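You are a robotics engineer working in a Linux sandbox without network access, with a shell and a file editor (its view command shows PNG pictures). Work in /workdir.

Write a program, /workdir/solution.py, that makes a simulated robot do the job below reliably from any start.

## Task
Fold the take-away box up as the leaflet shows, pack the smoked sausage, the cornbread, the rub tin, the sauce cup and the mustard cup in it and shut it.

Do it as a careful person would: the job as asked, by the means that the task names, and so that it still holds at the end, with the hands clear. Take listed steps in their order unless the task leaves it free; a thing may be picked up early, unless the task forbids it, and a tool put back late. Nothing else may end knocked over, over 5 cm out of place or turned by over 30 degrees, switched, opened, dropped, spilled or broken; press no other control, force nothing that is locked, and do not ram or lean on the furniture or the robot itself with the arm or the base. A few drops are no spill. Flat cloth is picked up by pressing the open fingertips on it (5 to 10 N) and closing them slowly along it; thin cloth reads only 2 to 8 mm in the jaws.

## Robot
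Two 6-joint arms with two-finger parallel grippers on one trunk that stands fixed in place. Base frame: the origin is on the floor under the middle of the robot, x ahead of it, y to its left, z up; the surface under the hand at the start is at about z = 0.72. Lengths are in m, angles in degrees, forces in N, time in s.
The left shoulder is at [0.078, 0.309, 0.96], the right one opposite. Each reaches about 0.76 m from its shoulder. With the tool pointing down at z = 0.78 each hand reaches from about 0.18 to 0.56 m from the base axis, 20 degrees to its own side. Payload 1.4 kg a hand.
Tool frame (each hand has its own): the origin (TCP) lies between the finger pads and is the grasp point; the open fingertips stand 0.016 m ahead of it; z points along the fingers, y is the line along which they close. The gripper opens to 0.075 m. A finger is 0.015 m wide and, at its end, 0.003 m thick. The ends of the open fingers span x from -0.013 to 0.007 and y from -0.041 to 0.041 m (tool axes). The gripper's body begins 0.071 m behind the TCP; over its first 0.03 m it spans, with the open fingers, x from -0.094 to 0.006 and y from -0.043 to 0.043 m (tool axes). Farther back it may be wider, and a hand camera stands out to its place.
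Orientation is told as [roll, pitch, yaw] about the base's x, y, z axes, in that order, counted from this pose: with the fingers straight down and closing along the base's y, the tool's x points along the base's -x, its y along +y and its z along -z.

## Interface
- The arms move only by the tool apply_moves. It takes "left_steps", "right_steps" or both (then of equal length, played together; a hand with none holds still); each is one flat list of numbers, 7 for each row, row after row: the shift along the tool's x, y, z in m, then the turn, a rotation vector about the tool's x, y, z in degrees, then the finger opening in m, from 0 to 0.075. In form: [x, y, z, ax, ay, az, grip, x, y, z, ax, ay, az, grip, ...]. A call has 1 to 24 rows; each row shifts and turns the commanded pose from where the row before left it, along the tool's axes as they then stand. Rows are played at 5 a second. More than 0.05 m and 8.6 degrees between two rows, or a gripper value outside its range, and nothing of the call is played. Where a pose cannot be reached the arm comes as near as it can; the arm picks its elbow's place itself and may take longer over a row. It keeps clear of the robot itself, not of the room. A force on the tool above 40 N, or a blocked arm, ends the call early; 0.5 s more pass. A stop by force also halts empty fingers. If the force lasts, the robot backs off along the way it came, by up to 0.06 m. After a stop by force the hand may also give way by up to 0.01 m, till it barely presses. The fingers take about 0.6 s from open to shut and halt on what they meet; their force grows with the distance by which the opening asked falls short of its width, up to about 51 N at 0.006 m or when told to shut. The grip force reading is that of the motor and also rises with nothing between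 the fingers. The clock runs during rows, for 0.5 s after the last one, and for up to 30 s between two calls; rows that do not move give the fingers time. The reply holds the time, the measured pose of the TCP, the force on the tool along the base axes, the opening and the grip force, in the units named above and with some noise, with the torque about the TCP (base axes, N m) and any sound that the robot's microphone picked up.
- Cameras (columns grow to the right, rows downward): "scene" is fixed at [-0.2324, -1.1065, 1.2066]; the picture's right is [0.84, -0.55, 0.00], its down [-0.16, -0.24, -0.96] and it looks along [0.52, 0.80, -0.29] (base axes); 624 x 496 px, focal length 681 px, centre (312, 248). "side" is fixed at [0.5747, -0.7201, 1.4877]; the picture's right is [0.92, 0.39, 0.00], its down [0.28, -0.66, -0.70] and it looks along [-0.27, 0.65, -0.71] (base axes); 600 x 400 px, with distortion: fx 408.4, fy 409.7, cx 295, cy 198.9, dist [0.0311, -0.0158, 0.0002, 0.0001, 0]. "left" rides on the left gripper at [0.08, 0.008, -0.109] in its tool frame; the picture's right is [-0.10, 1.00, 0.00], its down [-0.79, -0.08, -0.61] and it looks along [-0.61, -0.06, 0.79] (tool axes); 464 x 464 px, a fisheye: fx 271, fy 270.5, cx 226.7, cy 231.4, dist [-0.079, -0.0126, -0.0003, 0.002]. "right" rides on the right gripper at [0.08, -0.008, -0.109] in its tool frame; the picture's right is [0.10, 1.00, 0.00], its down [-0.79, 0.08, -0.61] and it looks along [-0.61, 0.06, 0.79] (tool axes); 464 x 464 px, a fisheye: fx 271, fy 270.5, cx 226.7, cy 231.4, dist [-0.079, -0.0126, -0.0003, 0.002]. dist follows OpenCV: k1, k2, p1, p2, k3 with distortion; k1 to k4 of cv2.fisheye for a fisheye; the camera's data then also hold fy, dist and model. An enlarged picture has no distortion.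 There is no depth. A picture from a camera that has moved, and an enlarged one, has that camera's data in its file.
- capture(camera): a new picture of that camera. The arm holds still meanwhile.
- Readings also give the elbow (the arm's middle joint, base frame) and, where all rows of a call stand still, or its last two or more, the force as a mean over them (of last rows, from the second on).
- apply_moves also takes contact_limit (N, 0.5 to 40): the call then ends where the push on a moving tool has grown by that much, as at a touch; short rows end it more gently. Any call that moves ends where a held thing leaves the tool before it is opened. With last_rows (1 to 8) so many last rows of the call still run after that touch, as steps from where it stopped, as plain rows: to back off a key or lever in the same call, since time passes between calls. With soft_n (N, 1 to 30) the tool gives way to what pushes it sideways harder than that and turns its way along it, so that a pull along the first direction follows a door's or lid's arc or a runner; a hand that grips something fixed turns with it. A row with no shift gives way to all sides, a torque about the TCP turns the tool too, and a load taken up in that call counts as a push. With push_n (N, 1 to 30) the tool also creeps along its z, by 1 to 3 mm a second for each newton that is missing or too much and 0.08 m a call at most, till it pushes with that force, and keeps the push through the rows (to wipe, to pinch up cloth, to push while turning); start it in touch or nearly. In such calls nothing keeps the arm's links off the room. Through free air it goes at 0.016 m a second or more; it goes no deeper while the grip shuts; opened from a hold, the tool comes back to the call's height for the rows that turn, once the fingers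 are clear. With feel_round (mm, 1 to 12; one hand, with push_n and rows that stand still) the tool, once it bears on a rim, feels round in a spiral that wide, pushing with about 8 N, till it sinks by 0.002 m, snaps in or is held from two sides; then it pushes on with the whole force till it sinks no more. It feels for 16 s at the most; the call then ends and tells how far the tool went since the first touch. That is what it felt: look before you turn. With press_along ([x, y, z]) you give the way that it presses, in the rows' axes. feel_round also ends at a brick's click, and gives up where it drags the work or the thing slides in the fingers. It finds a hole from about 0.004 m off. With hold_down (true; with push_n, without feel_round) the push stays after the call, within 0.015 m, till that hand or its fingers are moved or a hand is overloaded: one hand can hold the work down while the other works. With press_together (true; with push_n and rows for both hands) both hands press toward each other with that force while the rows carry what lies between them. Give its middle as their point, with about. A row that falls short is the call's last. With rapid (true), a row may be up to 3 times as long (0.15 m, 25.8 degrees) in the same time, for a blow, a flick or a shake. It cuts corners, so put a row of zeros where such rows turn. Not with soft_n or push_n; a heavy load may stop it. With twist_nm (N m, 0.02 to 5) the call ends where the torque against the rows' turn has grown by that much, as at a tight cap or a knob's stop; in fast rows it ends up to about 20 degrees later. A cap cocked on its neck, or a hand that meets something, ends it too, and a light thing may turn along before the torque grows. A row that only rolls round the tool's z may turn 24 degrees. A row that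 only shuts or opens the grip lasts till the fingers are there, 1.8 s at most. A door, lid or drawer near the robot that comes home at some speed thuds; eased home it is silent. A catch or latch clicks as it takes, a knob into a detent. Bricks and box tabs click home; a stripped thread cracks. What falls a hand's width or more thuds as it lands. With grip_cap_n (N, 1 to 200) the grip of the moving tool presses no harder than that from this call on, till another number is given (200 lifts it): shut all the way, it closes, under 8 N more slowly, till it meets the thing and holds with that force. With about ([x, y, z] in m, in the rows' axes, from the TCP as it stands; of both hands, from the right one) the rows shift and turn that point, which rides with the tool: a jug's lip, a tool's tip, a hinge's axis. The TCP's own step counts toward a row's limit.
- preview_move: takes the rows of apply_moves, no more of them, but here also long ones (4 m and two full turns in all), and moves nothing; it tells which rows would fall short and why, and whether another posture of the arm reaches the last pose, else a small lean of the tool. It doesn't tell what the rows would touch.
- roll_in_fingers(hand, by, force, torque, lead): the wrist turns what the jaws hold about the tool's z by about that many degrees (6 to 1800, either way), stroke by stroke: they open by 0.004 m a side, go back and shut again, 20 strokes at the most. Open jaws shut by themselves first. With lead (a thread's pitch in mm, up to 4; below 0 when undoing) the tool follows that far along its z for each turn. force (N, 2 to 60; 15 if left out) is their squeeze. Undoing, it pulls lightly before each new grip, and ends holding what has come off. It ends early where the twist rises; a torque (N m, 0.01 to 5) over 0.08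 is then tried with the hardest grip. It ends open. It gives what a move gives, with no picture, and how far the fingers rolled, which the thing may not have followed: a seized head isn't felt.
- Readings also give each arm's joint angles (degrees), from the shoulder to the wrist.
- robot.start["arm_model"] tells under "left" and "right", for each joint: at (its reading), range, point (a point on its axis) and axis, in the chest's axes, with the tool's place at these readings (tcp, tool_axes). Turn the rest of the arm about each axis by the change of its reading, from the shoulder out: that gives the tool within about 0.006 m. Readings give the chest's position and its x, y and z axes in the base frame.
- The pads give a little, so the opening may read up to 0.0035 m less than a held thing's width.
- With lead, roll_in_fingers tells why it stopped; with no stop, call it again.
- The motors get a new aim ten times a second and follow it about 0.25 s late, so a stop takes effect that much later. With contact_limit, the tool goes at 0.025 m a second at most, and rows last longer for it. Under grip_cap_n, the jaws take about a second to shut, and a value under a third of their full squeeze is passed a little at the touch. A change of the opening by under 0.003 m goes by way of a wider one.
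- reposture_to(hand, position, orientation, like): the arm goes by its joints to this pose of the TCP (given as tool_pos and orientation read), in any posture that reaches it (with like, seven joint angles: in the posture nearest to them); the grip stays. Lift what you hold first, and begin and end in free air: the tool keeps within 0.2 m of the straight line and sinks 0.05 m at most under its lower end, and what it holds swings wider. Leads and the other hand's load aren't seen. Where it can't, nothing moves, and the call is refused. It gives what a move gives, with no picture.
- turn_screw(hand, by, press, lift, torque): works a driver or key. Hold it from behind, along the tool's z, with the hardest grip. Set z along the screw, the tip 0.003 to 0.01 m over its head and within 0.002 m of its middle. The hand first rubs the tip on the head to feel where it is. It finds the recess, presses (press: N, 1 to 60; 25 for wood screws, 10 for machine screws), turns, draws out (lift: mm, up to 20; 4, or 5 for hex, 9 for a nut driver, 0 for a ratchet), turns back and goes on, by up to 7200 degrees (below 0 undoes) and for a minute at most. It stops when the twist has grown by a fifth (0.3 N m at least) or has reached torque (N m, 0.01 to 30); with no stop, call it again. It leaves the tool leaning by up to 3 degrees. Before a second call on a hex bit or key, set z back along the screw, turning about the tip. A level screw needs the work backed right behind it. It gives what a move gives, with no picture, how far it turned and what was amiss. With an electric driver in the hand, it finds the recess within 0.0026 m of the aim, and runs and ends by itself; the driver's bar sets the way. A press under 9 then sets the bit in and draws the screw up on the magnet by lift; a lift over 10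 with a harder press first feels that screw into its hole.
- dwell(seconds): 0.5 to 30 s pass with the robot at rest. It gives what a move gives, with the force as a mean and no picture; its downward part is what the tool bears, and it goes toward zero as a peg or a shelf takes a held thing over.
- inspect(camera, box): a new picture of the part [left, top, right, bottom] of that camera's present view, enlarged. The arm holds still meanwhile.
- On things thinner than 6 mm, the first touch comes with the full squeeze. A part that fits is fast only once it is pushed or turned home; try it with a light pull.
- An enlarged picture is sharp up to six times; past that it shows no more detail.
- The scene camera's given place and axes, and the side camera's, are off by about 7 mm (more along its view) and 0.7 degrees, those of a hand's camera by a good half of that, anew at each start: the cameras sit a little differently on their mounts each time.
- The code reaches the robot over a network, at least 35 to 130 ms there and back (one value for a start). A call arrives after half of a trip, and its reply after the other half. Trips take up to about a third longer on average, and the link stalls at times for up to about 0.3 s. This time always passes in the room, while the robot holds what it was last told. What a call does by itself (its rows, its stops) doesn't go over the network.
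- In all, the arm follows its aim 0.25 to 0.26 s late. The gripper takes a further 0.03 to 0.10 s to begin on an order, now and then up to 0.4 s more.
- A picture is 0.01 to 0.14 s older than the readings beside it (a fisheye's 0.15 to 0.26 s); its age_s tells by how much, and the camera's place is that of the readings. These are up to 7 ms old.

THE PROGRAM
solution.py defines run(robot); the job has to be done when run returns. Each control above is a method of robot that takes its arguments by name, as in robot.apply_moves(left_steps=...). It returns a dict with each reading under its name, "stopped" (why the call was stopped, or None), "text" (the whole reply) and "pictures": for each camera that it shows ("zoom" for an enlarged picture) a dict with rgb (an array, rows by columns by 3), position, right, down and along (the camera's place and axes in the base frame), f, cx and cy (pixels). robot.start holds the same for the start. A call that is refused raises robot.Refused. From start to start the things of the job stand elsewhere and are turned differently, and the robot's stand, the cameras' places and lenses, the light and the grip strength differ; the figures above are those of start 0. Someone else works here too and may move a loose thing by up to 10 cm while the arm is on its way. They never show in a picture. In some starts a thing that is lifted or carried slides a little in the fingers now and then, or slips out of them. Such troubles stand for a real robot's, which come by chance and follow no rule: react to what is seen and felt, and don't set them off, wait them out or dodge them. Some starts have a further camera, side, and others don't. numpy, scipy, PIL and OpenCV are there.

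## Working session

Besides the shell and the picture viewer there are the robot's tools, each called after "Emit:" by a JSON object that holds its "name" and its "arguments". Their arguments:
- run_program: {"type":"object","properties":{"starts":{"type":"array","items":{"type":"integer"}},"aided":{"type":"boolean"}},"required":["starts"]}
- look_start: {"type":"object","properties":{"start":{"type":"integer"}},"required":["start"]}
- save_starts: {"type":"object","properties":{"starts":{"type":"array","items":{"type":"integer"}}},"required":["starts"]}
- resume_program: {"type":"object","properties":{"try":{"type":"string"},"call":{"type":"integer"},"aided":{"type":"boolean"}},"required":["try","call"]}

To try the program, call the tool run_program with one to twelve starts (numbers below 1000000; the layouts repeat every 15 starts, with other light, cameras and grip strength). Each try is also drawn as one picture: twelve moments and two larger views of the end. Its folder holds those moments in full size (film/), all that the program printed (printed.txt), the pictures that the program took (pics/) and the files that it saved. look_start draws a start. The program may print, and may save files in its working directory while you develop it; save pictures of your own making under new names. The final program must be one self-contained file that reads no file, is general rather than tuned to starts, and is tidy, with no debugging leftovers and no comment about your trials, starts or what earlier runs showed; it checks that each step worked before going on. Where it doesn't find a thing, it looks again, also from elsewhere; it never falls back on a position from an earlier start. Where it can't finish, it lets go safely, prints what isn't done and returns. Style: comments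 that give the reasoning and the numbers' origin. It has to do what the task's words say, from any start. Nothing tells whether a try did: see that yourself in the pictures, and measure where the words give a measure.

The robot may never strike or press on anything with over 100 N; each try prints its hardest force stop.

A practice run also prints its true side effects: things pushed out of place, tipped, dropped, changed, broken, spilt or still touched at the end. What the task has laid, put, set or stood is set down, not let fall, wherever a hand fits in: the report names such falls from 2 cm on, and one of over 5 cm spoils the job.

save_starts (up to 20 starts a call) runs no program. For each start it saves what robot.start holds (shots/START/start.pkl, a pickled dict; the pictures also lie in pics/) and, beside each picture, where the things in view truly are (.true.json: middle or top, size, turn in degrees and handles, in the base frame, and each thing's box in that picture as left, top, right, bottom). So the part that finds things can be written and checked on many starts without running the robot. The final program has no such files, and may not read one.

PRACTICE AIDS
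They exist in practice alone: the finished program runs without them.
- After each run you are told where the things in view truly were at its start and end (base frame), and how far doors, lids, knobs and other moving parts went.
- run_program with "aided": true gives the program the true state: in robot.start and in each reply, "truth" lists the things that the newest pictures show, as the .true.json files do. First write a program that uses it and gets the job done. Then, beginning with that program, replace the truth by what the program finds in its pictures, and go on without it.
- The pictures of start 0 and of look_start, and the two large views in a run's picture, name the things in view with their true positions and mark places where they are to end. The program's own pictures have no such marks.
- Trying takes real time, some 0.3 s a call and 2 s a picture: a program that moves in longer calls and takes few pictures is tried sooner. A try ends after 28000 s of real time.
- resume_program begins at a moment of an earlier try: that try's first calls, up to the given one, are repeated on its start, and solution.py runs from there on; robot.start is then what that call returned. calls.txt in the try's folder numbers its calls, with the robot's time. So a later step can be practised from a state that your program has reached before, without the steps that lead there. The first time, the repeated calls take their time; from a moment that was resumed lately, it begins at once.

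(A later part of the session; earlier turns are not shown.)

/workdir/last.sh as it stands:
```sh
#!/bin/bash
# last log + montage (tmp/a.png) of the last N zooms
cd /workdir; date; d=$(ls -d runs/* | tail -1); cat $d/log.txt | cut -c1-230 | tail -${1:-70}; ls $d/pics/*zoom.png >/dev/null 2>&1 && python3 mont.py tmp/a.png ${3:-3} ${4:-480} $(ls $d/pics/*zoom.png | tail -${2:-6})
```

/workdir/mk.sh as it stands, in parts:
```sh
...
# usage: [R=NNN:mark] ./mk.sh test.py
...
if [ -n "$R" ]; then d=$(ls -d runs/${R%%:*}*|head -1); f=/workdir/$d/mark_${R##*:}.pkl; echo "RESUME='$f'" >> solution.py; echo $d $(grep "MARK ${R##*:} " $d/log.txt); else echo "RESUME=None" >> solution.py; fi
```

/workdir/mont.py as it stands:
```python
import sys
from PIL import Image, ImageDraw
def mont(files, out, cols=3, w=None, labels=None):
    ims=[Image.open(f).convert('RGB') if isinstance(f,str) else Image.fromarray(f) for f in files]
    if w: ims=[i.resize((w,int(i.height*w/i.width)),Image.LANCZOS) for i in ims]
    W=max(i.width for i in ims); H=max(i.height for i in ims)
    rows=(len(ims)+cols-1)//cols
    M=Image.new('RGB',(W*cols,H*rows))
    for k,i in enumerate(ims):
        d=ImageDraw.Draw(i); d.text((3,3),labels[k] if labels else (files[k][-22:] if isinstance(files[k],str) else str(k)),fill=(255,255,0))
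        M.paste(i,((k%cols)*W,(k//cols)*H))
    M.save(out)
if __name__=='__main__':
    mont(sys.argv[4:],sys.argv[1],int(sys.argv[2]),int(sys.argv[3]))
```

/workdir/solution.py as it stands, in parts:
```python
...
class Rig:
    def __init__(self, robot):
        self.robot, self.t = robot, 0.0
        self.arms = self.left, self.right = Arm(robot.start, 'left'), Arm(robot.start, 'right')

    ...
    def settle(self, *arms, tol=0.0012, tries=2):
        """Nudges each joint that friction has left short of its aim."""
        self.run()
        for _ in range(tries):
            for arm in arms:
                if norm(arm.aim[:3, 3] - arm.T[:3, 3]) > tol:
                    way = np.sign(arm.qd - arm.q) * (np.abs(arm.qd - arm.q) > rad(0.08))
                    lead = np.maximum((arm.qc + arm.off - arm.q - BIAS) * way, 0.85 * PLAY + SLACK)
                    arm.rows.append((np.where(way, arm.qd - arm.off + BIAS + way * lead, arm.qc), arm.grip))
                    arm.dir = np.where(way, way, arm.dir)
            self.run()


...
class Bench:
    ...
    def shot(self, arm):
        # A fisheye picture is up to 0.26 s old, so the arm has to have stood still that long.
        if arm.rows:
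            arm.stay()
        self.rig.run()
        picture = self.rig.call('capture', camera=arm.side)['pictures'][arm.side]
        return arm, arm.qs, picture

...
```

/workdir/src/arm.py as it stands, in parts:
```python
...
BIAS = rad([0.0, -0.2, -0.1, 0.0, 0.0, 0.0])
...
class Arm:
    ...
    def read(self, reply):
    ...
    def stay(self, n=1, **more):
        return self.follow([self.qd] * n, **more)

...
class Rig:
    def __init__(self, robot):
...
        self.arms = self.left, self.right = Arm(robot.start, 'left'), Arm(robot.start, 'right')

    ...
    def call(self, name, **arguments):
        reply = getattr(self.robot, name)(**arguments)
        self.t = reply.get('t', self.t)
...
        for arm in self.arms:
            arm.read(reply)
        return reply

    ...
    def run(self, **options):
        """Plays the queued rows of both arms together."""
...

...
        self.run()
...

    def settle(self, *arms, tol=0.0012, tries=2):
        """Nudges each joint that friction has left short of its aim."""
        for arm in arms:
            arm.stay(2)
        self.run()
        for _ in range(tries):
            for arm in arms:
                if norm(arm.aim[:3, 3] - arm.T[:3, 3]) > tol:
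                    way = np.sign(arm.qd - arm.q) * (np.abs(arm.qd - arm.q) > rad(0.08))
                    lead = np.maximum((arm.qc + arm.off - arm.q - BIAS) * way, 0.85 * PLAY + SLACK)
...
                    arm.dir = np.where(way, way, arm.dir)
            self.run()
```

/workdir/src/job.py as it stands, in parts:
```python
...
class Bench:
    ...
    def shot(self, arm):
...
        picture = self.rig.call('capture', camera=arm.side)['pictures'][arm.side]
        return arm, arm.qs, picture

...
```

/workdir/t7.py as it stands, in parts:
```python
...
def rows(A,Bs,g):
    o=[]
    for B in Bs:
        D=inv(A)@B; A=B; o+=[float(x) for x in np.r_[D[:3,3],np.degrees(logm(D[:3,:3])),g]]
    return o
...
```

Emit:
{"name": "run_program", "arguments": {"starts": [20], "aided": true}}

```text
start 20: the program ran to its end; ended at 60 s after 47 calls; force stops 0; side effects: none; picture: runs/039_start20/film.png
truly, at the start (base frame, m): take-away box middle [0.45, -0.016, 0.721], turned -175.0 degrees; smoked sausage middle [0.361, 0.318, 0.739], turned 168.0 degrees; take-away box inside top [0.45, -0.018, 0.723], turned -175.0 degrees; cornbread middle [0.479, 0.293, 0.741], turned 78.0 degrees; rub tin middle [0.501, -0.447, 0.739], turned -97.0 degrees; sauce cup middle [0.332, -0.426, 0.742], turned -97.0 degrees; mustard cup middle [0.416, -0.437, 0.742], turned -97.0 degrees; take-away box right lid wing middle [0.352, -0.255, 0.721], turned to 0.0 degrees (shut 90.0, open 0.0); take-away box right back ear middle [0.332, -0.142, 0.721], turned to 0.0 degrees (shut 90.0, open 0.0); take-away box right front ear middle [0.313, 0.087, 0.721], turned to -0.0 degrees (shut 90.0, open 0.0); take-away box lid middle [0.469, -0.242, 0.721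], turned to 0.0 degrees (shut 90.0, open 0.0); take-away box back wall middle [0.46, -0.132, 0.721], turned to -0.0 degrees (shut 90.0, open 0.0); take-away box right side middle [0.322, -0.027, 0.721], turned to 0.0 degrees (shut 90.0, open 0.0); take-away box lid flap middle [0.478, -0.347, 0.721], turned to 0.0 degrees (shut 90.0, open 0.0); take-away box front wall middle [0.44, 0.099, 0.721], turned to -0.0 degrees (shut 90.0, open 0.0); take-away box wall top middle [0.438, 0.129, 0.721], turned to -0.0 degrees (shut 90.0, open 0.0)
truly, at the end (base frame, m): take-away box middle [0.446, -0.016, 0.721], turned -175.0 degrees; smoked sausage middle [0.361, 0.318, 0.739], turned 168.0 degrees; take-away box inside top [0.447, -0.018, 0.723], turned -175.0 degrees; cornbread middle [0.479, 0.293, 0.741], turned 78.0 degrees; rub tin middle [0.501, -0.447, 0.739], turned -97.0 degrees; sauce cup middle [0.332, -0.426, 0.742], turned -97.0 degrees; mustard cup middle [0.416, -0.437, 0.742], turned -97.0 degrees; take-away box right side middle [0.319, -0.028, 0.727], turned to 11.4 degrees (shut 90.0, open 0.0); take-away box right front ear middle [0.309, 0.087, 0.727], turned to 0.0 degrees (shut 90.0, open 0.0); take-away box right back ear middle [0.33, -0.142, 0.727], turned to 0.1 degrees (shut 90.0, open 0.0); take-away box front wall middle [0.436, 0.099, 0.722], turned to 0.2 degrees (shut 90.0, open 0.0); take-away box back wall middle [0.457, -0.132, 0.721], turned to 0.0 degrees (shut 90.0, open 0.0); take-away box wall top middle [0.433, 0.129, 0.722], turned to -0.0 degrees (shut 90.0, open 0.0); take-away box inner wall middle [0.431, 0.158, 0.722], turned to -0.0 degrees (shut 90.0, open 0.0); take-away box right lid wing middle [0.35, -0.256, 0.722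], turned to 0.0 degrees (shut 90.0, open 0.0); take-away box left side middle [0.574, -0.005, 0.722], turned to 0.0 degrees (shut 90.0, open 0.0)
truly, parts that move: take-away box right lid wing turns from 90 (shut) to 0 (open) degrees: 0 at the start, 0 to 0 on the way, 0 at the end; take-away box right back ear turns from 90 (shut) to 0 (open) degrees: 0 at the start, 0 to 0.1 on the way, 0.1 at the end; take-away box right front ear turns from 90 (shut) to 0 (open) degrees: -0 at the start, -0 to 0.1 on the way, 0 at the end; take-away box lid turns from 90 (shut) to 0 (open) degrees: 0 at the start, 0 to 0 on the way, 0 at the end; take-away box back wall turns from 90 (shut) to 0 (open) degrees: -0 at the start, -0 to 0.1 on the way, 0 at the end; take-away box right side turns from 90 (shut) to 0 (open) degrees: 0 at the start, 0 to 11.4 on the way, 11.4 at the end; take-away box lid flap turns from 90 (shut) to 0 (open) degrees: 0 at the start, 0 to 0 on the way, 0 at the end; take-away box front wall turns from 90 (shut) to 0 (open) degrees: -0 at the start, -0 to 0.2 on the way, 0.2 at the end
```

```bash
cd /workdir; ./last.sh 22
```

```text
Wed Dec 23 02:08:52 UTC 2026
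  look l 38 0.86 [-4.  7.  3.] [ 0.7  0.2 -0. ]
  look l 37 0.86 [-4.  8.  2.] [ 0.6  0.1 -0. ]
8 t8 survey [ 0.44  -0.011  3.243] [-0.8 -0.9  1.4  2.6 -0.9  0.   1.   0.1 -0.8  2.3  0.   0.3] |  
10 t16 hover 89 0.87 d [-5.7 -7.9  6.3] [-1.3 -0.1  2.2] dq [-1.  -0.4 -0.9  2.3  0.8  1.1] lead [ 0.1  0.9  0.2 -1.8 -1.  -2.1] moved 0.0 |  
12 t18 hover 92 0.87 d [-4.5 -3.7 -4.8] [-0.9  0.2  0.1] dq [-0.5  0.9 -0.4  0.2  0.6 -0.5] lead [-0.   0.9  0.2 -0.4 -1.  -1.1] moved 0.0 |  
14 t19 hover 91 0.86 d [-4.4 -3.4 -4.2] [-0.9  0.3  0.1] dq [-0.5  0.9 -0.4  0.2  0.6 -0.4] lead [-0.   0.8  0.2 -0.4 -1.  -1.1] moved 0.0 |  
16 t21 z 93 0.83 d [-3.1 -4.2 -9.2] [-1.3  0.1  0.2] dq [-0.4  1.4 -0.1 -0.2  0.7 -0.4] lead [ 0.1 -1.3 -0.4  1.1 -0.9 -0.8] moved 0.0 |  
18 t22 z 95 0.79 d [-3.4 -3.7 -6.3] [-1.1  0.2  0.1] dq [-0.4  1.1 -0.3  0.1  0.7 -0.4] lead [ 0.1 -1.2 -0.4  1.  -0.9 -0.8] moved 0.0 |  
20 t25 spin+ 101 0.83 d [-3.2 -2.4 -4.3] [-1.1  1.  -2.6] dq [ 0.1  0.7 -0.2  0.1  0.9 -2.8] lead [-0.4  1.3 -1.2  1.1 -0.8  2.1] moved 0.0 |  
22 t26 spin+ 94 0.85 d [-2.4 -2.3 -4.6] [-0.9  0.3 -0.3] dq [-0.2  0.9 -0.4  0.2  0.6 -0.6] lead [-0.4  1.3 -1.1  0.9 -0.7  0.7] moved 0.0 |  
24 t29 spin- 85 0.83 d [-3.5 -3.3 -6.2] [-0.9 -0.4  2. ] dq [-0.6  1.3 -0.6  0.1  0.3  1.3] lead [ 0.3 -1.8  0.8 -0.9  1.  -2.2] moved 0.0 |  
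26 t31 spin- 93 0.81 d [-3.6 -3.1 -5.5] [-0.8 -0.   0.1] dq [-0.5  1.  -0.3  0.   0.3 -0.5] lead [ 0.3 -1.7  0.4 -0.4  0.8 -0.9] moved 0.0 |  
27 t33 press l 119,4,7/44,3,6 e 4,-2,5 F 3,0,24 w75 g0 |  
28 t33 pressed 65 0.77 d [-4.7 -3.7 -0.2] [-0.8  0.6 -0. ] dq [-0.4  0.2 -0.4  0.5  0.9 -0.6] lead [-0.6  7.2  3.3 -1.3 -0.9 -1.4] moved 0.0 |  
30 t35 after press 92 0.86 d [ -6.   -3.1 -11.9] [-1.  -0.  -0.4] dq [-0.7  2.  -0.5 -0.6  0.2 -1.2] lead [ 0.2 -1.6  1.5  1.3  1.1  1. ] moved 0.0 |  
32 t37 after press 93 0.86 d [-4.  -2.6 -5.5] [-0.8  0.1 -0. ] dq [-0.5  1.1 -0.5  0.1  0.4 -0.6] lead [ 0.2 -1.6  1.   0.8  0.9  0.6] moved 0.0 |  
37 t48 shut l 166,-1,5/109,-0,7 e 11,-1,6 F 2,1,21 w57 g10 |  | dB 5,-0 0
38 t52 rolled l 145,0,35/108,-0,8 e 4,-0,5 F 1,-1,16 w45 g0 | side+=11 | dB -2,0 0
41 t54 after pinch 25 0.35 d [-2.8  5.1 29.6] [-9.7 -3.6  0.2] dq [  0.8   6.5 -18.8  22.4   2.1   0.7] lead [ 0.3 -1.8  1.4 -2.2  2.4  1.2] moved 0.0 |  
43 t56 after pinch 71 0.80 d [-8.1 -4.2 -6.1] [-0.7 -0.4 -0.7] dq [-1.2  1.4 -0.9  0.4 -0.3 -1.9] lead [ 0.3 -1.7  0.9 -0.6  0.8  0.8] moved 0.0 |  
45 t59 wiggled 76 0.85 d [-7.2 -2.9 -2.6] [-0.9  0.6 -3.5] dq [-0.6  1.  -1.   1.   0.2 -4.2] lead [-0.3  1.2 -1.  -0.8 -0.9  2.1] moved 0.0 |  
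47 t60 wiggled 73 0.79 d [-7.  -2.1 -4.5] [-0.8  0.2 -0.8] dq [-0.7  1.3 -1.1  0.5  0.3 -1.6] lead [-0.3  1.2 -1.  -0.4 -0.8  0.8] moved 0.0 |  
```

```bash
cd /workdir
python - <<'E'
s=open('src/job.py').read()
s=s.replace("""        # A fisheye picture is up to 0.26 s old, so the arm has to have stood still that long.
        if arm.rows:
            arm.stay()
        self.rig.run()
""","""        self.rig.rest()
""")
open('src/job.py','w').write(s)
s=open('src/arm.py').read()
s=s.replace("self.robot, self.t = robot, 0.0","self.robot, self.t, self.moved = robot, 0.0, 0.0")
s=s.replace("""        self.t = reply.get('t', self.t)
""","""        self.t = reply.get('t', self.t)
        if name in ('apply_moves', 'reposture_to'):
            self.moved = self.t
""")
s=s.replace('''    def settle(self''','''    def rest(self):
        """The soft joints creep on for about half a second after a call, and a fisheye picture is a quarter second old."""
        self.run()
        if self.t < self.moved + 0.75:
            self.call('dwell', seconds=0.8)

    def settle(self''')
s=s.replace('''        self.run()
        for _ in range(tries):''','''        for arm in arms:
            arm.stay(2)
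        self.run()
        for _ in range(tries):''')
s=s.replace("arm.rows.append((np.where(way, arm.qd - arm.off + BIAS + way * lead, arm.qc), arm.grip))","arm.rows += [(np.where(way, arm.qd - arm.off + BIAS + way * lead, arm.qc), arm.grip)] * 2")
open('src/arm.py','w').write(s)
E
grep -v "look\|measure\|mark" runs/038_start22/log.txt | cut -c1-170 | tail -32 | head -24
```

```text
58 t113 slid r 129,-2,30 e 1,0,-1 F -2,-1,-0 w2 g57 |  | dB 29,2 -1
PLAN pinch side- 0.57 [('r', 0.46)]
66 t127 shut r -155,28,1/-105,28,4 e -3,-2,2 F -2,-1,15 w51 g9 | side-=1 | dB -3,1 -0
67 t131 rolled r -142,27,28/-106,27,2 e -1,-3,0 F -2,-1,13 w45 g0 | side-=4 
PLAN pinch side- 0.32 [('r', 0.31)]
76 t146 shut r -156,30,2/-106,30,4 e -4,-0,3 F -3,-1,16 w51 g8 | side-=6 | dB -2,0 0
77 t150 rolled r -145,28,32/-105,28,4 e -2,-2,3 F -1,-1,13 w49 g9 | side-=44 
PLAN fold side- 1.73 [('r', 1.22), ('l', 0.12)]
89 t170 ready r -169,35,7 e 2,-0,-1 F 5,2,1 w0 g44 l 41,-30,4/-25,-66,3 e 10,-3,0 F 3,-4,28 w75 g0 |  
90 t174 end felt 138 r -82,36,27 e -11,1,-0 F -8,-0,8 w0 g44 l 40,-30,4/-25,-66,3 e 9,-3,1 F 4,-3,28 w75 g0 | side-=142 backE-=-14 frontE-=-14 
PLAN fold side- 1.07 [('r', 0.79), ('l', 0.12)]
101 t189 ready r -134,34,38 e -1,-1,-2 F 2,1,2 w0 g39 l 22,-27,10/-42,-65,10 e -3,2,7 F -1,0,1 w75 g0 | side-=39 | dB 11,-3 2
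102 t193 end felt 180 r -5,62,6 e 64,27,-21 F -4,1,4 w0 g39 l 23,-27,10/-41,-64,10 e -2,2,7 F 2,-0,6 w75 g0 | side-=33 | dB 61,-12 -9
103 t200 dwell felt 180 r -6,62,6 e 64,27,-20 F -2,0,4 w0 g39 | side-=34 
PLAN fold side- 0.77 [('r', 0.61), ('l', 0.12)]
115 t216 ready r -154,33,32 e -4,-2,0 F 2,0,-2 w0 g40 l 25,-29,12/-39,-68,13 e -5,-3,10 F -1,-1,1 w75 g0 |  
116 t220 end felt 180 r -5,65,3 e 65,30,-24 F -4,1,4 w0 g39 l 33,-30,10/-30,-69,9 e 3,-5,7 F 1,-1,2 w75 g0 | side-=77 | dB 40,-3 -15
117 t227 dwell felt 180 r -5,65,3 e 65,30,-23 F -4,1,3 w0 g39 |  
Traceback (most recent call last):
  File "solution.py", line 1223, in run
    try: main(robot)
         ~~~~^^^^^^^
  File "solution.py", line 1258, in main
    steps[i]()
```

```bash
cd /workdir && ls && wc -l src/*.py t14.py && cat mk.sh last.sh
```

```text
e5.py
last.sh
mk.sh
mont.py
off.py
offl.py
old
pics
runs
shots
show_truth.py
solution.py
src
start0
t1.py
t10.py
t11.py
t12.py
t13.py
t14.py
t15.py
t2.py
t3.py
t4.py
t5.py
t6.py
t7.py
t8.py
t9.py
tmp
  170 src/arm.py
   40 src/box.py
  107 src/cam.py
   82 src/dev.py
  435 src/job.py
   94 src/kin.py
  127 src/plan.py
  176 src/see.py
   36 t14.py
 1267 total
#!/bin/bash
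# usage: [R=NNN:mark] ./mk.sh test.py
cd /workdir; cat src/kin.py src/arm.py src/box.py src/plan.py src/cam.py src/see.py src/job.py src/dev.py "$@" > solution.py
if [ -n "$R" ]; then d=$(ls -d runs/${R%%:*}*|head -1); f=/workdir/$d/mark_${R##*:}.pkl; echo "RESUME='$f'" >> solution.py; echo $d $(grep "MARK ${R##*:} " $d/log.txt); else echo "RESUME=None" >> solution.py; fi
#!/bin/bash
# last log + montage (tmp/a.png) of the last N zooms
cd /workdir; date; d=$(ls -d runs/* | tail -1); cat $d/log.txt | cut -c1-230 | tail -${1:-70}; ls $d/pics/*zoom.png >/dev/null 2>&1 && python3 mont.py tmp/a.png ${3:-3} ${4:-480} $(ls $d/pics/*zoom.png | tail -${2:-6})
```

```bash
cd /workdir && cat src/kin.py src/arm.py src/box.py
```

```text
import cv2
import numpy as np
from scipy.ndimage import gaussian_filter1d as smooth
from scipy.spatial.transform import Rotation as Rot

rad = np.radians
DOWN = np.diag([-1.0, 1.0, -1.0])
LINKS = np.array([0.264, 0.25225, 0.074])
CRANK = 0.24018
WRIST = np.array([0.044, 0.0, 0.1663])
LIMITS = rad([[-148, -88, 2, -88, 2, -118], [173, 118, 175, 88, 178, 118]])


def turn(axis, a):
    """Rotation matrices about the x (0), y (1) or z (2) axis by the angles a."""
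    a = np.asarray(a, float)
    R = np.zeros(a.shape + (3, 3))
    j, k = (axis + 1) % 3, (axis + 2) % 3
    R[..., axis, axis] = 1
    R[..., j, j] = R[..., k, k] = np.cos(a)
    R[..., k, j] = np.sin(a)
    R[..., j, k] = -np.sin(a)
    return R


def RX(deg): return turn(0, rad(deg))
def RY(deg): return turn(1, rad(deg))
def RZ(deg): return turn(2, rad(deg))
def rv(v): return Rot.from_rotvec(v).as_matrix()
def logm(R): return Rot.from_matrix(R).as_rotvec()
def norm(v): return np.linalg.norm(v, axis=-1)
def unit(v): return np.asarray(v, float) / norm(v)[..., None]
def mul(R, v): return (R @ np.asarray(v, float)[..., None])[..., 0]
def apply(T, p): return mul(T[..., :3, :3], p) + T[..., :3, 3]


def pose(p, R=np.eye(3)):
    p = np.asarray(p, float)
    T = np.zeros(np.broadcast_shapes(p.shape[:-1], R.shape[:-2]) + (4, 4))
    T[..., :3, :3], T[..., :3, 3], T[..., 3, 3] = R, p, 1
    return T


def inv(T):
    R = np.swapaxes(T[..., :3, :3], -1, -2)
    return pose(-mul(R, T[..., :3, 3]), R)


def between(A, B, t):
    return pose(A[:3, 3] + np.multiply.outer(t, B[:3, 3] - A[:3, 3]),
                A[:3, :3] @ rv(np.multiply.outer(t, logm(A[:3, :3].T @ B[:3, :3]))))


def frames(q, s):
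    """Poses of upper arm, forearm, the two wrist links and the tool; s is 1 for the right arm, -1 for the left."""
    A = turn(2, s * q[..., 0])
    p = np.array([0.06, -0.3 * s, 0.96]) + 0.02 * A[..., 0]
    out = []
    for a, length in zip((q[..., 1], q[..., 1] + q[..., 2] - CRANK, q[..., 1:4].sum(-1)), LINKS):
        R = A @ turn(1, a)
        out.append(pose(p, R))
        p = p + length * R[..., 2]
    R = R @ turn(0, s * (q[..., 4] - np.pi / 2))
    out.append(pose(p, R))
    R = R @ turn(2, s * q[..., 5])
    return out + [pose(p + R @ WRIST, R)]


def fk(q, s):
    return frames(q, s)[4]


def jacobian(q, s):
    F = frames(q, s)
    axes = np.array([[0, 0, s], F[0][:3, 1], F[1][:3, 1], F[2][:3, 1], s * F[3][:3, 0], s * F[3][:3, 2]])
    points = np.array([[0.06, -0.3 * s, 0]] + [F[i][:3, 3] for i in (0, 1, 2, 3, 3)])
    return np.vstack([np.cross(axes, F[4][:3, 3] - points).T, axes.T])


def ik(T, s):
    """Joint angles (elbow up) for tool poses, and how far the worst joint is from its end (below 0: out of reach)."""
    W = T[..., :3, 3] - T[..., :3, :3] @ WRIST - [0.06, -0.3 * s, 0.96]
    az = np.arctan2(W[..., 1], W[..., 0])
    M = turn(2, -az) @ T[..., :3, :3]
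    pitch = np.arctan2(M[..., 0, 2], M[..., 2, 2]) % (2 * np.pi)
    u = np.hypot(W[..., 0], W[..., 1]) - 0.02 - LINKS[2] * np.sin(pitch)
    v = W[..., 2] - LINKS[2] * np.cos(pitch)
    c = (u * u + v * v - LINKS[0] ** 2 - LINKS[1] ** 2) / (2 * LINKS[0] * LINKS[1])
    bend = np.arccos(np.clip(c, -1, 1))
    q2 = np.arctan2(u, v) - np.arctan2(LINKS[1] * np.sin(bend), LINKS[0] + LINKS[1] * np.cos(bend))
    q = np.stack([s * az, q2, bend + CRANK, pitch - q2 - bend - CRANK,
                  np.pi / 2 - s * np.arcsin(np.clip(M[..., 1, 2], -1, 1)), s * np.arctan2(M[..., 1, 0], M[..., 1, 1])], -1)
    room = np.minimum(q - LIMITS[0], LIMITS[1] - q).min(-1)
    return q, np.minimum(room, np.where(c < 1, bend - 0.25, 0.75 - c))


# ---------------------------------------------------------------- driving the arms

JOINTS = [0, 1, 3, 4, 5, 6]
PLAY = rad([0.42, 1.2, 0.9, 0.85, 0.9, 0.95])
SLACK = rad([0.22, 0.11, 0.0, 0.09, 0.19, 0.2])
BIAS = rad([0.0, -0.2, -0.1, 0.0, 0.0, 0.0])
STIFF = np.array([67, 67, 60, 11, 14, 8.5])
TIP = np.array([0.0, 0.0, 0.016])
OPEN = 0.075
UP = np.array([0.0, 0.0, 1.0])


class Trouble(Exception):
    """A step didn't work out."""


class Arm:
    """Plans in the joints' true angles and queues rows; Rig.run plays them."""

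    def __init__(self, start, side):
        self.side, self.s = side, 1 if side == 'right' else -1
        self.off = np.zeros(6)
        self.qc = rad(start[side + '_joint angles'])[JOINTS]
        self.read(start)
        self.qd, self.dir = self.q.copy(), np.zeros(6)
        self.grip, self.push, self.at = OPEN, np.zeros(3), TIP
        self.rows = []

    def read(self, reply):
        if self.side + '_joint angles' not in reply:
            return
        self.qr = rad(reply[self.side + '_joint angles'])[JOINTS]
        self.qs = self.qr - SLACK * np.clip((self.qc - self.qr) / rad(0.4), -1, 1)
        self.width = reply[self.side + '_gripper_width']
        self.squeeze = reply[self.side + '_gripper_force']
        self.force = np.array(reply[self.side + '_ft_force'])

    @property
    def q(self): return self.qs + self.off

    @property
    def T(self): return fk(self.q, self.s)

    @property
    def aim(self): return fk(self.qd, self.s)

    def bend(self, q, push, at):
        """How far the soft joints must be driven past q to press with that force at the tool's point `at`."""
        if not np.any(push):
            return 0
        return jacobian(q, self.s).T @ np.r_[push, np.cross(fk(q, self.s)[:3, :3] @ at, push)] / STIFF

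    def follow(self, path, grip=None, push=None, at=None):
        """Queues joint angles row by row; opening and push glide to their new values on the way."""
        n = len(path)
        grips = np.linspace(self.grip, self.grip if grip is None else grip, n + 1)[1:]
        pushes = np.linspace(self.push, self.push if push is None else push, n + 1)[1:]
        self.at = self.at if at is None else at
        for q, self.grip, self.push in zip(path, grips, pushes):
            self.dir = np.clip(self.dir + (q - self.qd) / rad(0.15), -1, 1)
            self.qd = q
            self.rows.append((q - self.off + BIAS + (PLAY + SLACK) * self.dir + self.bend(q, self.push, self.at), self.grip))
        return self

    def line(self, T, v=0.15, w=38, n=None, **more):
        A = self.aim
        n = n or int(5 * max(norm(T[:3, 3] - A[:3, 3]) / v, norm(logm(A[:3, :3].T @ T[:3, :3])) / rad(w))) + 1
        path, room = ik(between(A, T, np.arange(1, n + 1) / n), self.s)
        if room.min() < -0.03:
            raise Trouble('the %s arm cannot reach %s' % (self.side, T[:3, 3].round(3)))
        return self.follow(path, **more)

    def shift(self, d, **more):
        return self.line(pose(d) @ self.aim, **more)

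    def stay(self, n=1, **more):
        return self.follow([self.qd] * n, **more)

    def swing(self, q, **more):
        F = fk(np.linspace(self.qd, q, 13), self.s)
        turns = norm(logm(np.swapaxes(F[:-1, :3, :3], 1, 2) @ F[1:, :3, :3]))
        n = int(12 * max(norm(np.diff(F[:, :3, 3], axis=0)).max() / 0.044, turns.max() / rad(7.6))) + 1
        return self.follow(np.linspace(self.qd, q, n + 1)[1:], **more)


class Rig:
    def __init__(self, robot):
        self.robot, self.t, self.moved = robot, 0.0, 0.0
        self.arms = self.left, self.right = Arm(robot.start, 'left'), Arm(robot.start, 'right')

    def other(self, arm):
        return self.left if arm is self.right else self.right

    def call(self, name, **arguments):
        reply = getattr(self.robot, name)(**arguments)
        self.t = reply.get('t', self.t)
        if name in ('apply_moves', 'reposture_to'):
            self.moved = self.t
        for arm in self.arms:
            arm.read(reply)
        return reply

    def sync(self, arm, poses):
        """Rows are steps from the last command, so the command is first set to a known pose: the first that is granted."""
        for T in poses:
            q = ik(T, arm.s)[0]
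            try:
                self.call('reposture_to', hand=arm.side, position=T[:3, 3].tolist(), like=np.insert(np.degrees(q), 2, 0).tolist(),
                          orientation=Rot.from_matrix(T[:3, :3] @ DOWN).as_euler('xyz', degrees=True).tolist())
            except self.robot.Refused:
                log('refused', arm.side, T[:3, 3])
                continue
            arm.qc, arm.qd, arm.dir, arm.push, arm.rows = q, q + arm.off, np.zeros(6), np.zeros(3), []
            return
        raise Trouble('the %s arm finds no way to a first pose' % arm.side)

    def run(self, **options):
        """Plays the queued rows of both arms together."""
        queues = {arm: arm.rows for arm in self.arms if arm.rows}
        steps = {arm: [] for arm in queues}
        for arm in queues:
            arm.rows = []
        for i in range(max(map(len, queues.values()), default=0)):
            legs = {}
            for arm, rows in queues.items():
                q, grip = rows[min(i, len(rows) - 1)]
                last = steps[arm][-1][1] if steps[arm] else arm.qc
                q = np.clip(q, LIMITS[0] + 0.005, LIMITS[1] - 0.005)
                legs[arm] = fk(last, arm.s), fk(q, arm.s), q, grip
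            # A row may go 0.05 m and 8.6 degrees (0.150 rad) at the most.
            k = 1 + int(max(max(norm(A[:3, 3] - B[:3, 3]) / 0.049, norm(logm(A[:3, :3].T @ B[:3, :3])) / 0.148)
                            for A, B, _, _ in legs.values()))
            for arm, (A, B, q, grip) in legs.items():
                P = between(A, B, np.linspace(0, 1, k + 1))
                for j, D in enumerate(inv(P[:-1]) @ P[1:]):
                    row = np.r_[D[:3, 3], np.degrees(logm(D[:3, :3])), np.clip(grip, 0, OPEN)]
                    steps[arm].append((row, q if j == k - 1 else ik(P[j + 1], arm.s)[0]))
        for i in range(0, max(map(len, steps.values()), default=0), 24):
            for arm, rows in steps.items():
                arm.qc = rows[i:i + 24][-1][1]
            reply = self.call('apply_moves', **options, **{arm.side + '_steps': np.concatenate([r for r, _ in rows[i:i + 24]]).tolist()
                                                           for arm, rows in steps.items()})
            if reply['stopped']:
                log('STOP', reply['stopped'], [(a.side, np.degrees(a.qc - a.qr).round(1), norm(fk(a.qc, a.s)[:3, 3] - fk(a.qr, a.s)[:3, 3])) for a in steps])
                for arm in steps:
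                    arm.qc, arm.qd, arm.push = arm.qr, arm.q, np.zeros(3)
            if reply['stopped'] or 'out of reach' in reply['text']:
                raise Trouble('a move fell short: %s' % (reply['stopped'] or [l for l in reply['text'].split('\n') if 'reach' in l][0]))

    def rest(self):
        """The soft joints creep on for about half a second after a call, and a fisheye picture is a quarter second old."""
        self.run()
        if self.t < self.moved + 0.75:
            self.call('dwell', seconds=0.8)

    def settle(self, *arms, tol=0.0012, tries=2):
        """Nudges each joint that friction has left short of its aim."""
        for arm in arms:
            arm.stay(2)
        self.run()
        for _ in range(tries):
            for arm in arms:
                if norm(arm.aim[:3, 3] - arm.T[:3, 3]) > tol:
                    way = np.sign(arm.qd - arm.q) * (np.abs(arm.qd - arm.q) > rad(0.08))
                    lead = np.maximum((arm.qc + arm.off - arm.q - BIAS) * way, 0.85 * PLAY + SLACK)
                    arm.rows += [(np.where(way, arm.qd - arm.off + BIAS + way * lead, arm.qc), arm.grip)] * 2
                    arm.dir = np.where(way, way, arm.dir)
            self.run()


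# ---------------------------------------------------------------- the box

# Box frame: origin on the table under the floor's middle, y toward the lid, x across. Panels are given as they
# lie in the flat blank: parent, a point on the crease, the way the panel extends from it, and its outline.
CARD = 0.003
PANELS = {'floor': (None, None, None, [(-.1015, -.089), (.1015, -.089), (.1015, .089), (-.1015, .089)])}
for name, parent, y0, y1, w0, w1 in (('front', 'floor', -.089, -.142, .102, .102), ('top', 'front', -.142, -.149, .0985, .0985),
                                     ('inner', 'top', -.149, -.1997, .0985, .096), ('back', 'floor', .089, .142, .102, .102),
                                     ('lid', 'back', .142, .310, .097, .097), ('flap', 'lid', .310, .356, .095, .082)):
    PANELS[name] = (parent, (0, y0), (0, np.sign(y0)), [(-w0, y0), (w0, y0), (w1, y1), (-w1, y1)])
for x, tag in ((1, '+'), (-1, '-')):
    PANELS['side' + tag] = ('floor', (.1015 * x, 0), (x, 0), np.multiply([(.1015, -.0857), (.1545, -.0857), (.1545, .0857), (.1015, .0857)], (x, 1)))
    for y, end in ((-1, 'front ear'), (1, 'back ear')):
        PANELS[end + tag] = ('side' + tag, (.129 * x, .0857 * y), (0, y),
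                             np.multiply([(.105, .0857), (.153, .0857), (.153, .126), (.141, .1455), (.105, .1455)], (x, y)))
    PANELS['wing' + tag] = ('lid', (.097 * x, .242), (x, 0), np.multiply(
        [(.097, .149), (.108, .152), (.122, .164), (.134, .18), (.142, .198), (.142, .286), (.097, .304)], (x, 1)))


def unfold(angles):
    """For each panel, the transform from its place in the flat blank to its place at these crease angles (degrees)."""
    T = {'floor': np.eye(4)}
    for name, (parent, point, out, _) in PANELS.items():
        if parent:
            p = np.array([*point, CARD / 2])
            R = rv(rad(angles.get(name, 0)) * np.array([out[1], -out[0], 0.0]))
            T[name] = T[parent] @ pose(p - R @ p, R)
    return T


def slabs(B, angles, without=()):
    """The panels as (pose, half size) of cuboids in the base frame."""
    out = []
    for name, T in unfold(angles).items():
        if name not in without:
            low, high = np.min(PANELS[name][3], 0), np.max(PANELS[name][3], 0)
            out.append((B @ T @ pose([*(low + high) / 2, CARD / 2]), np.array([*(high - low) / 2, CARD / 2])))
    return out
```

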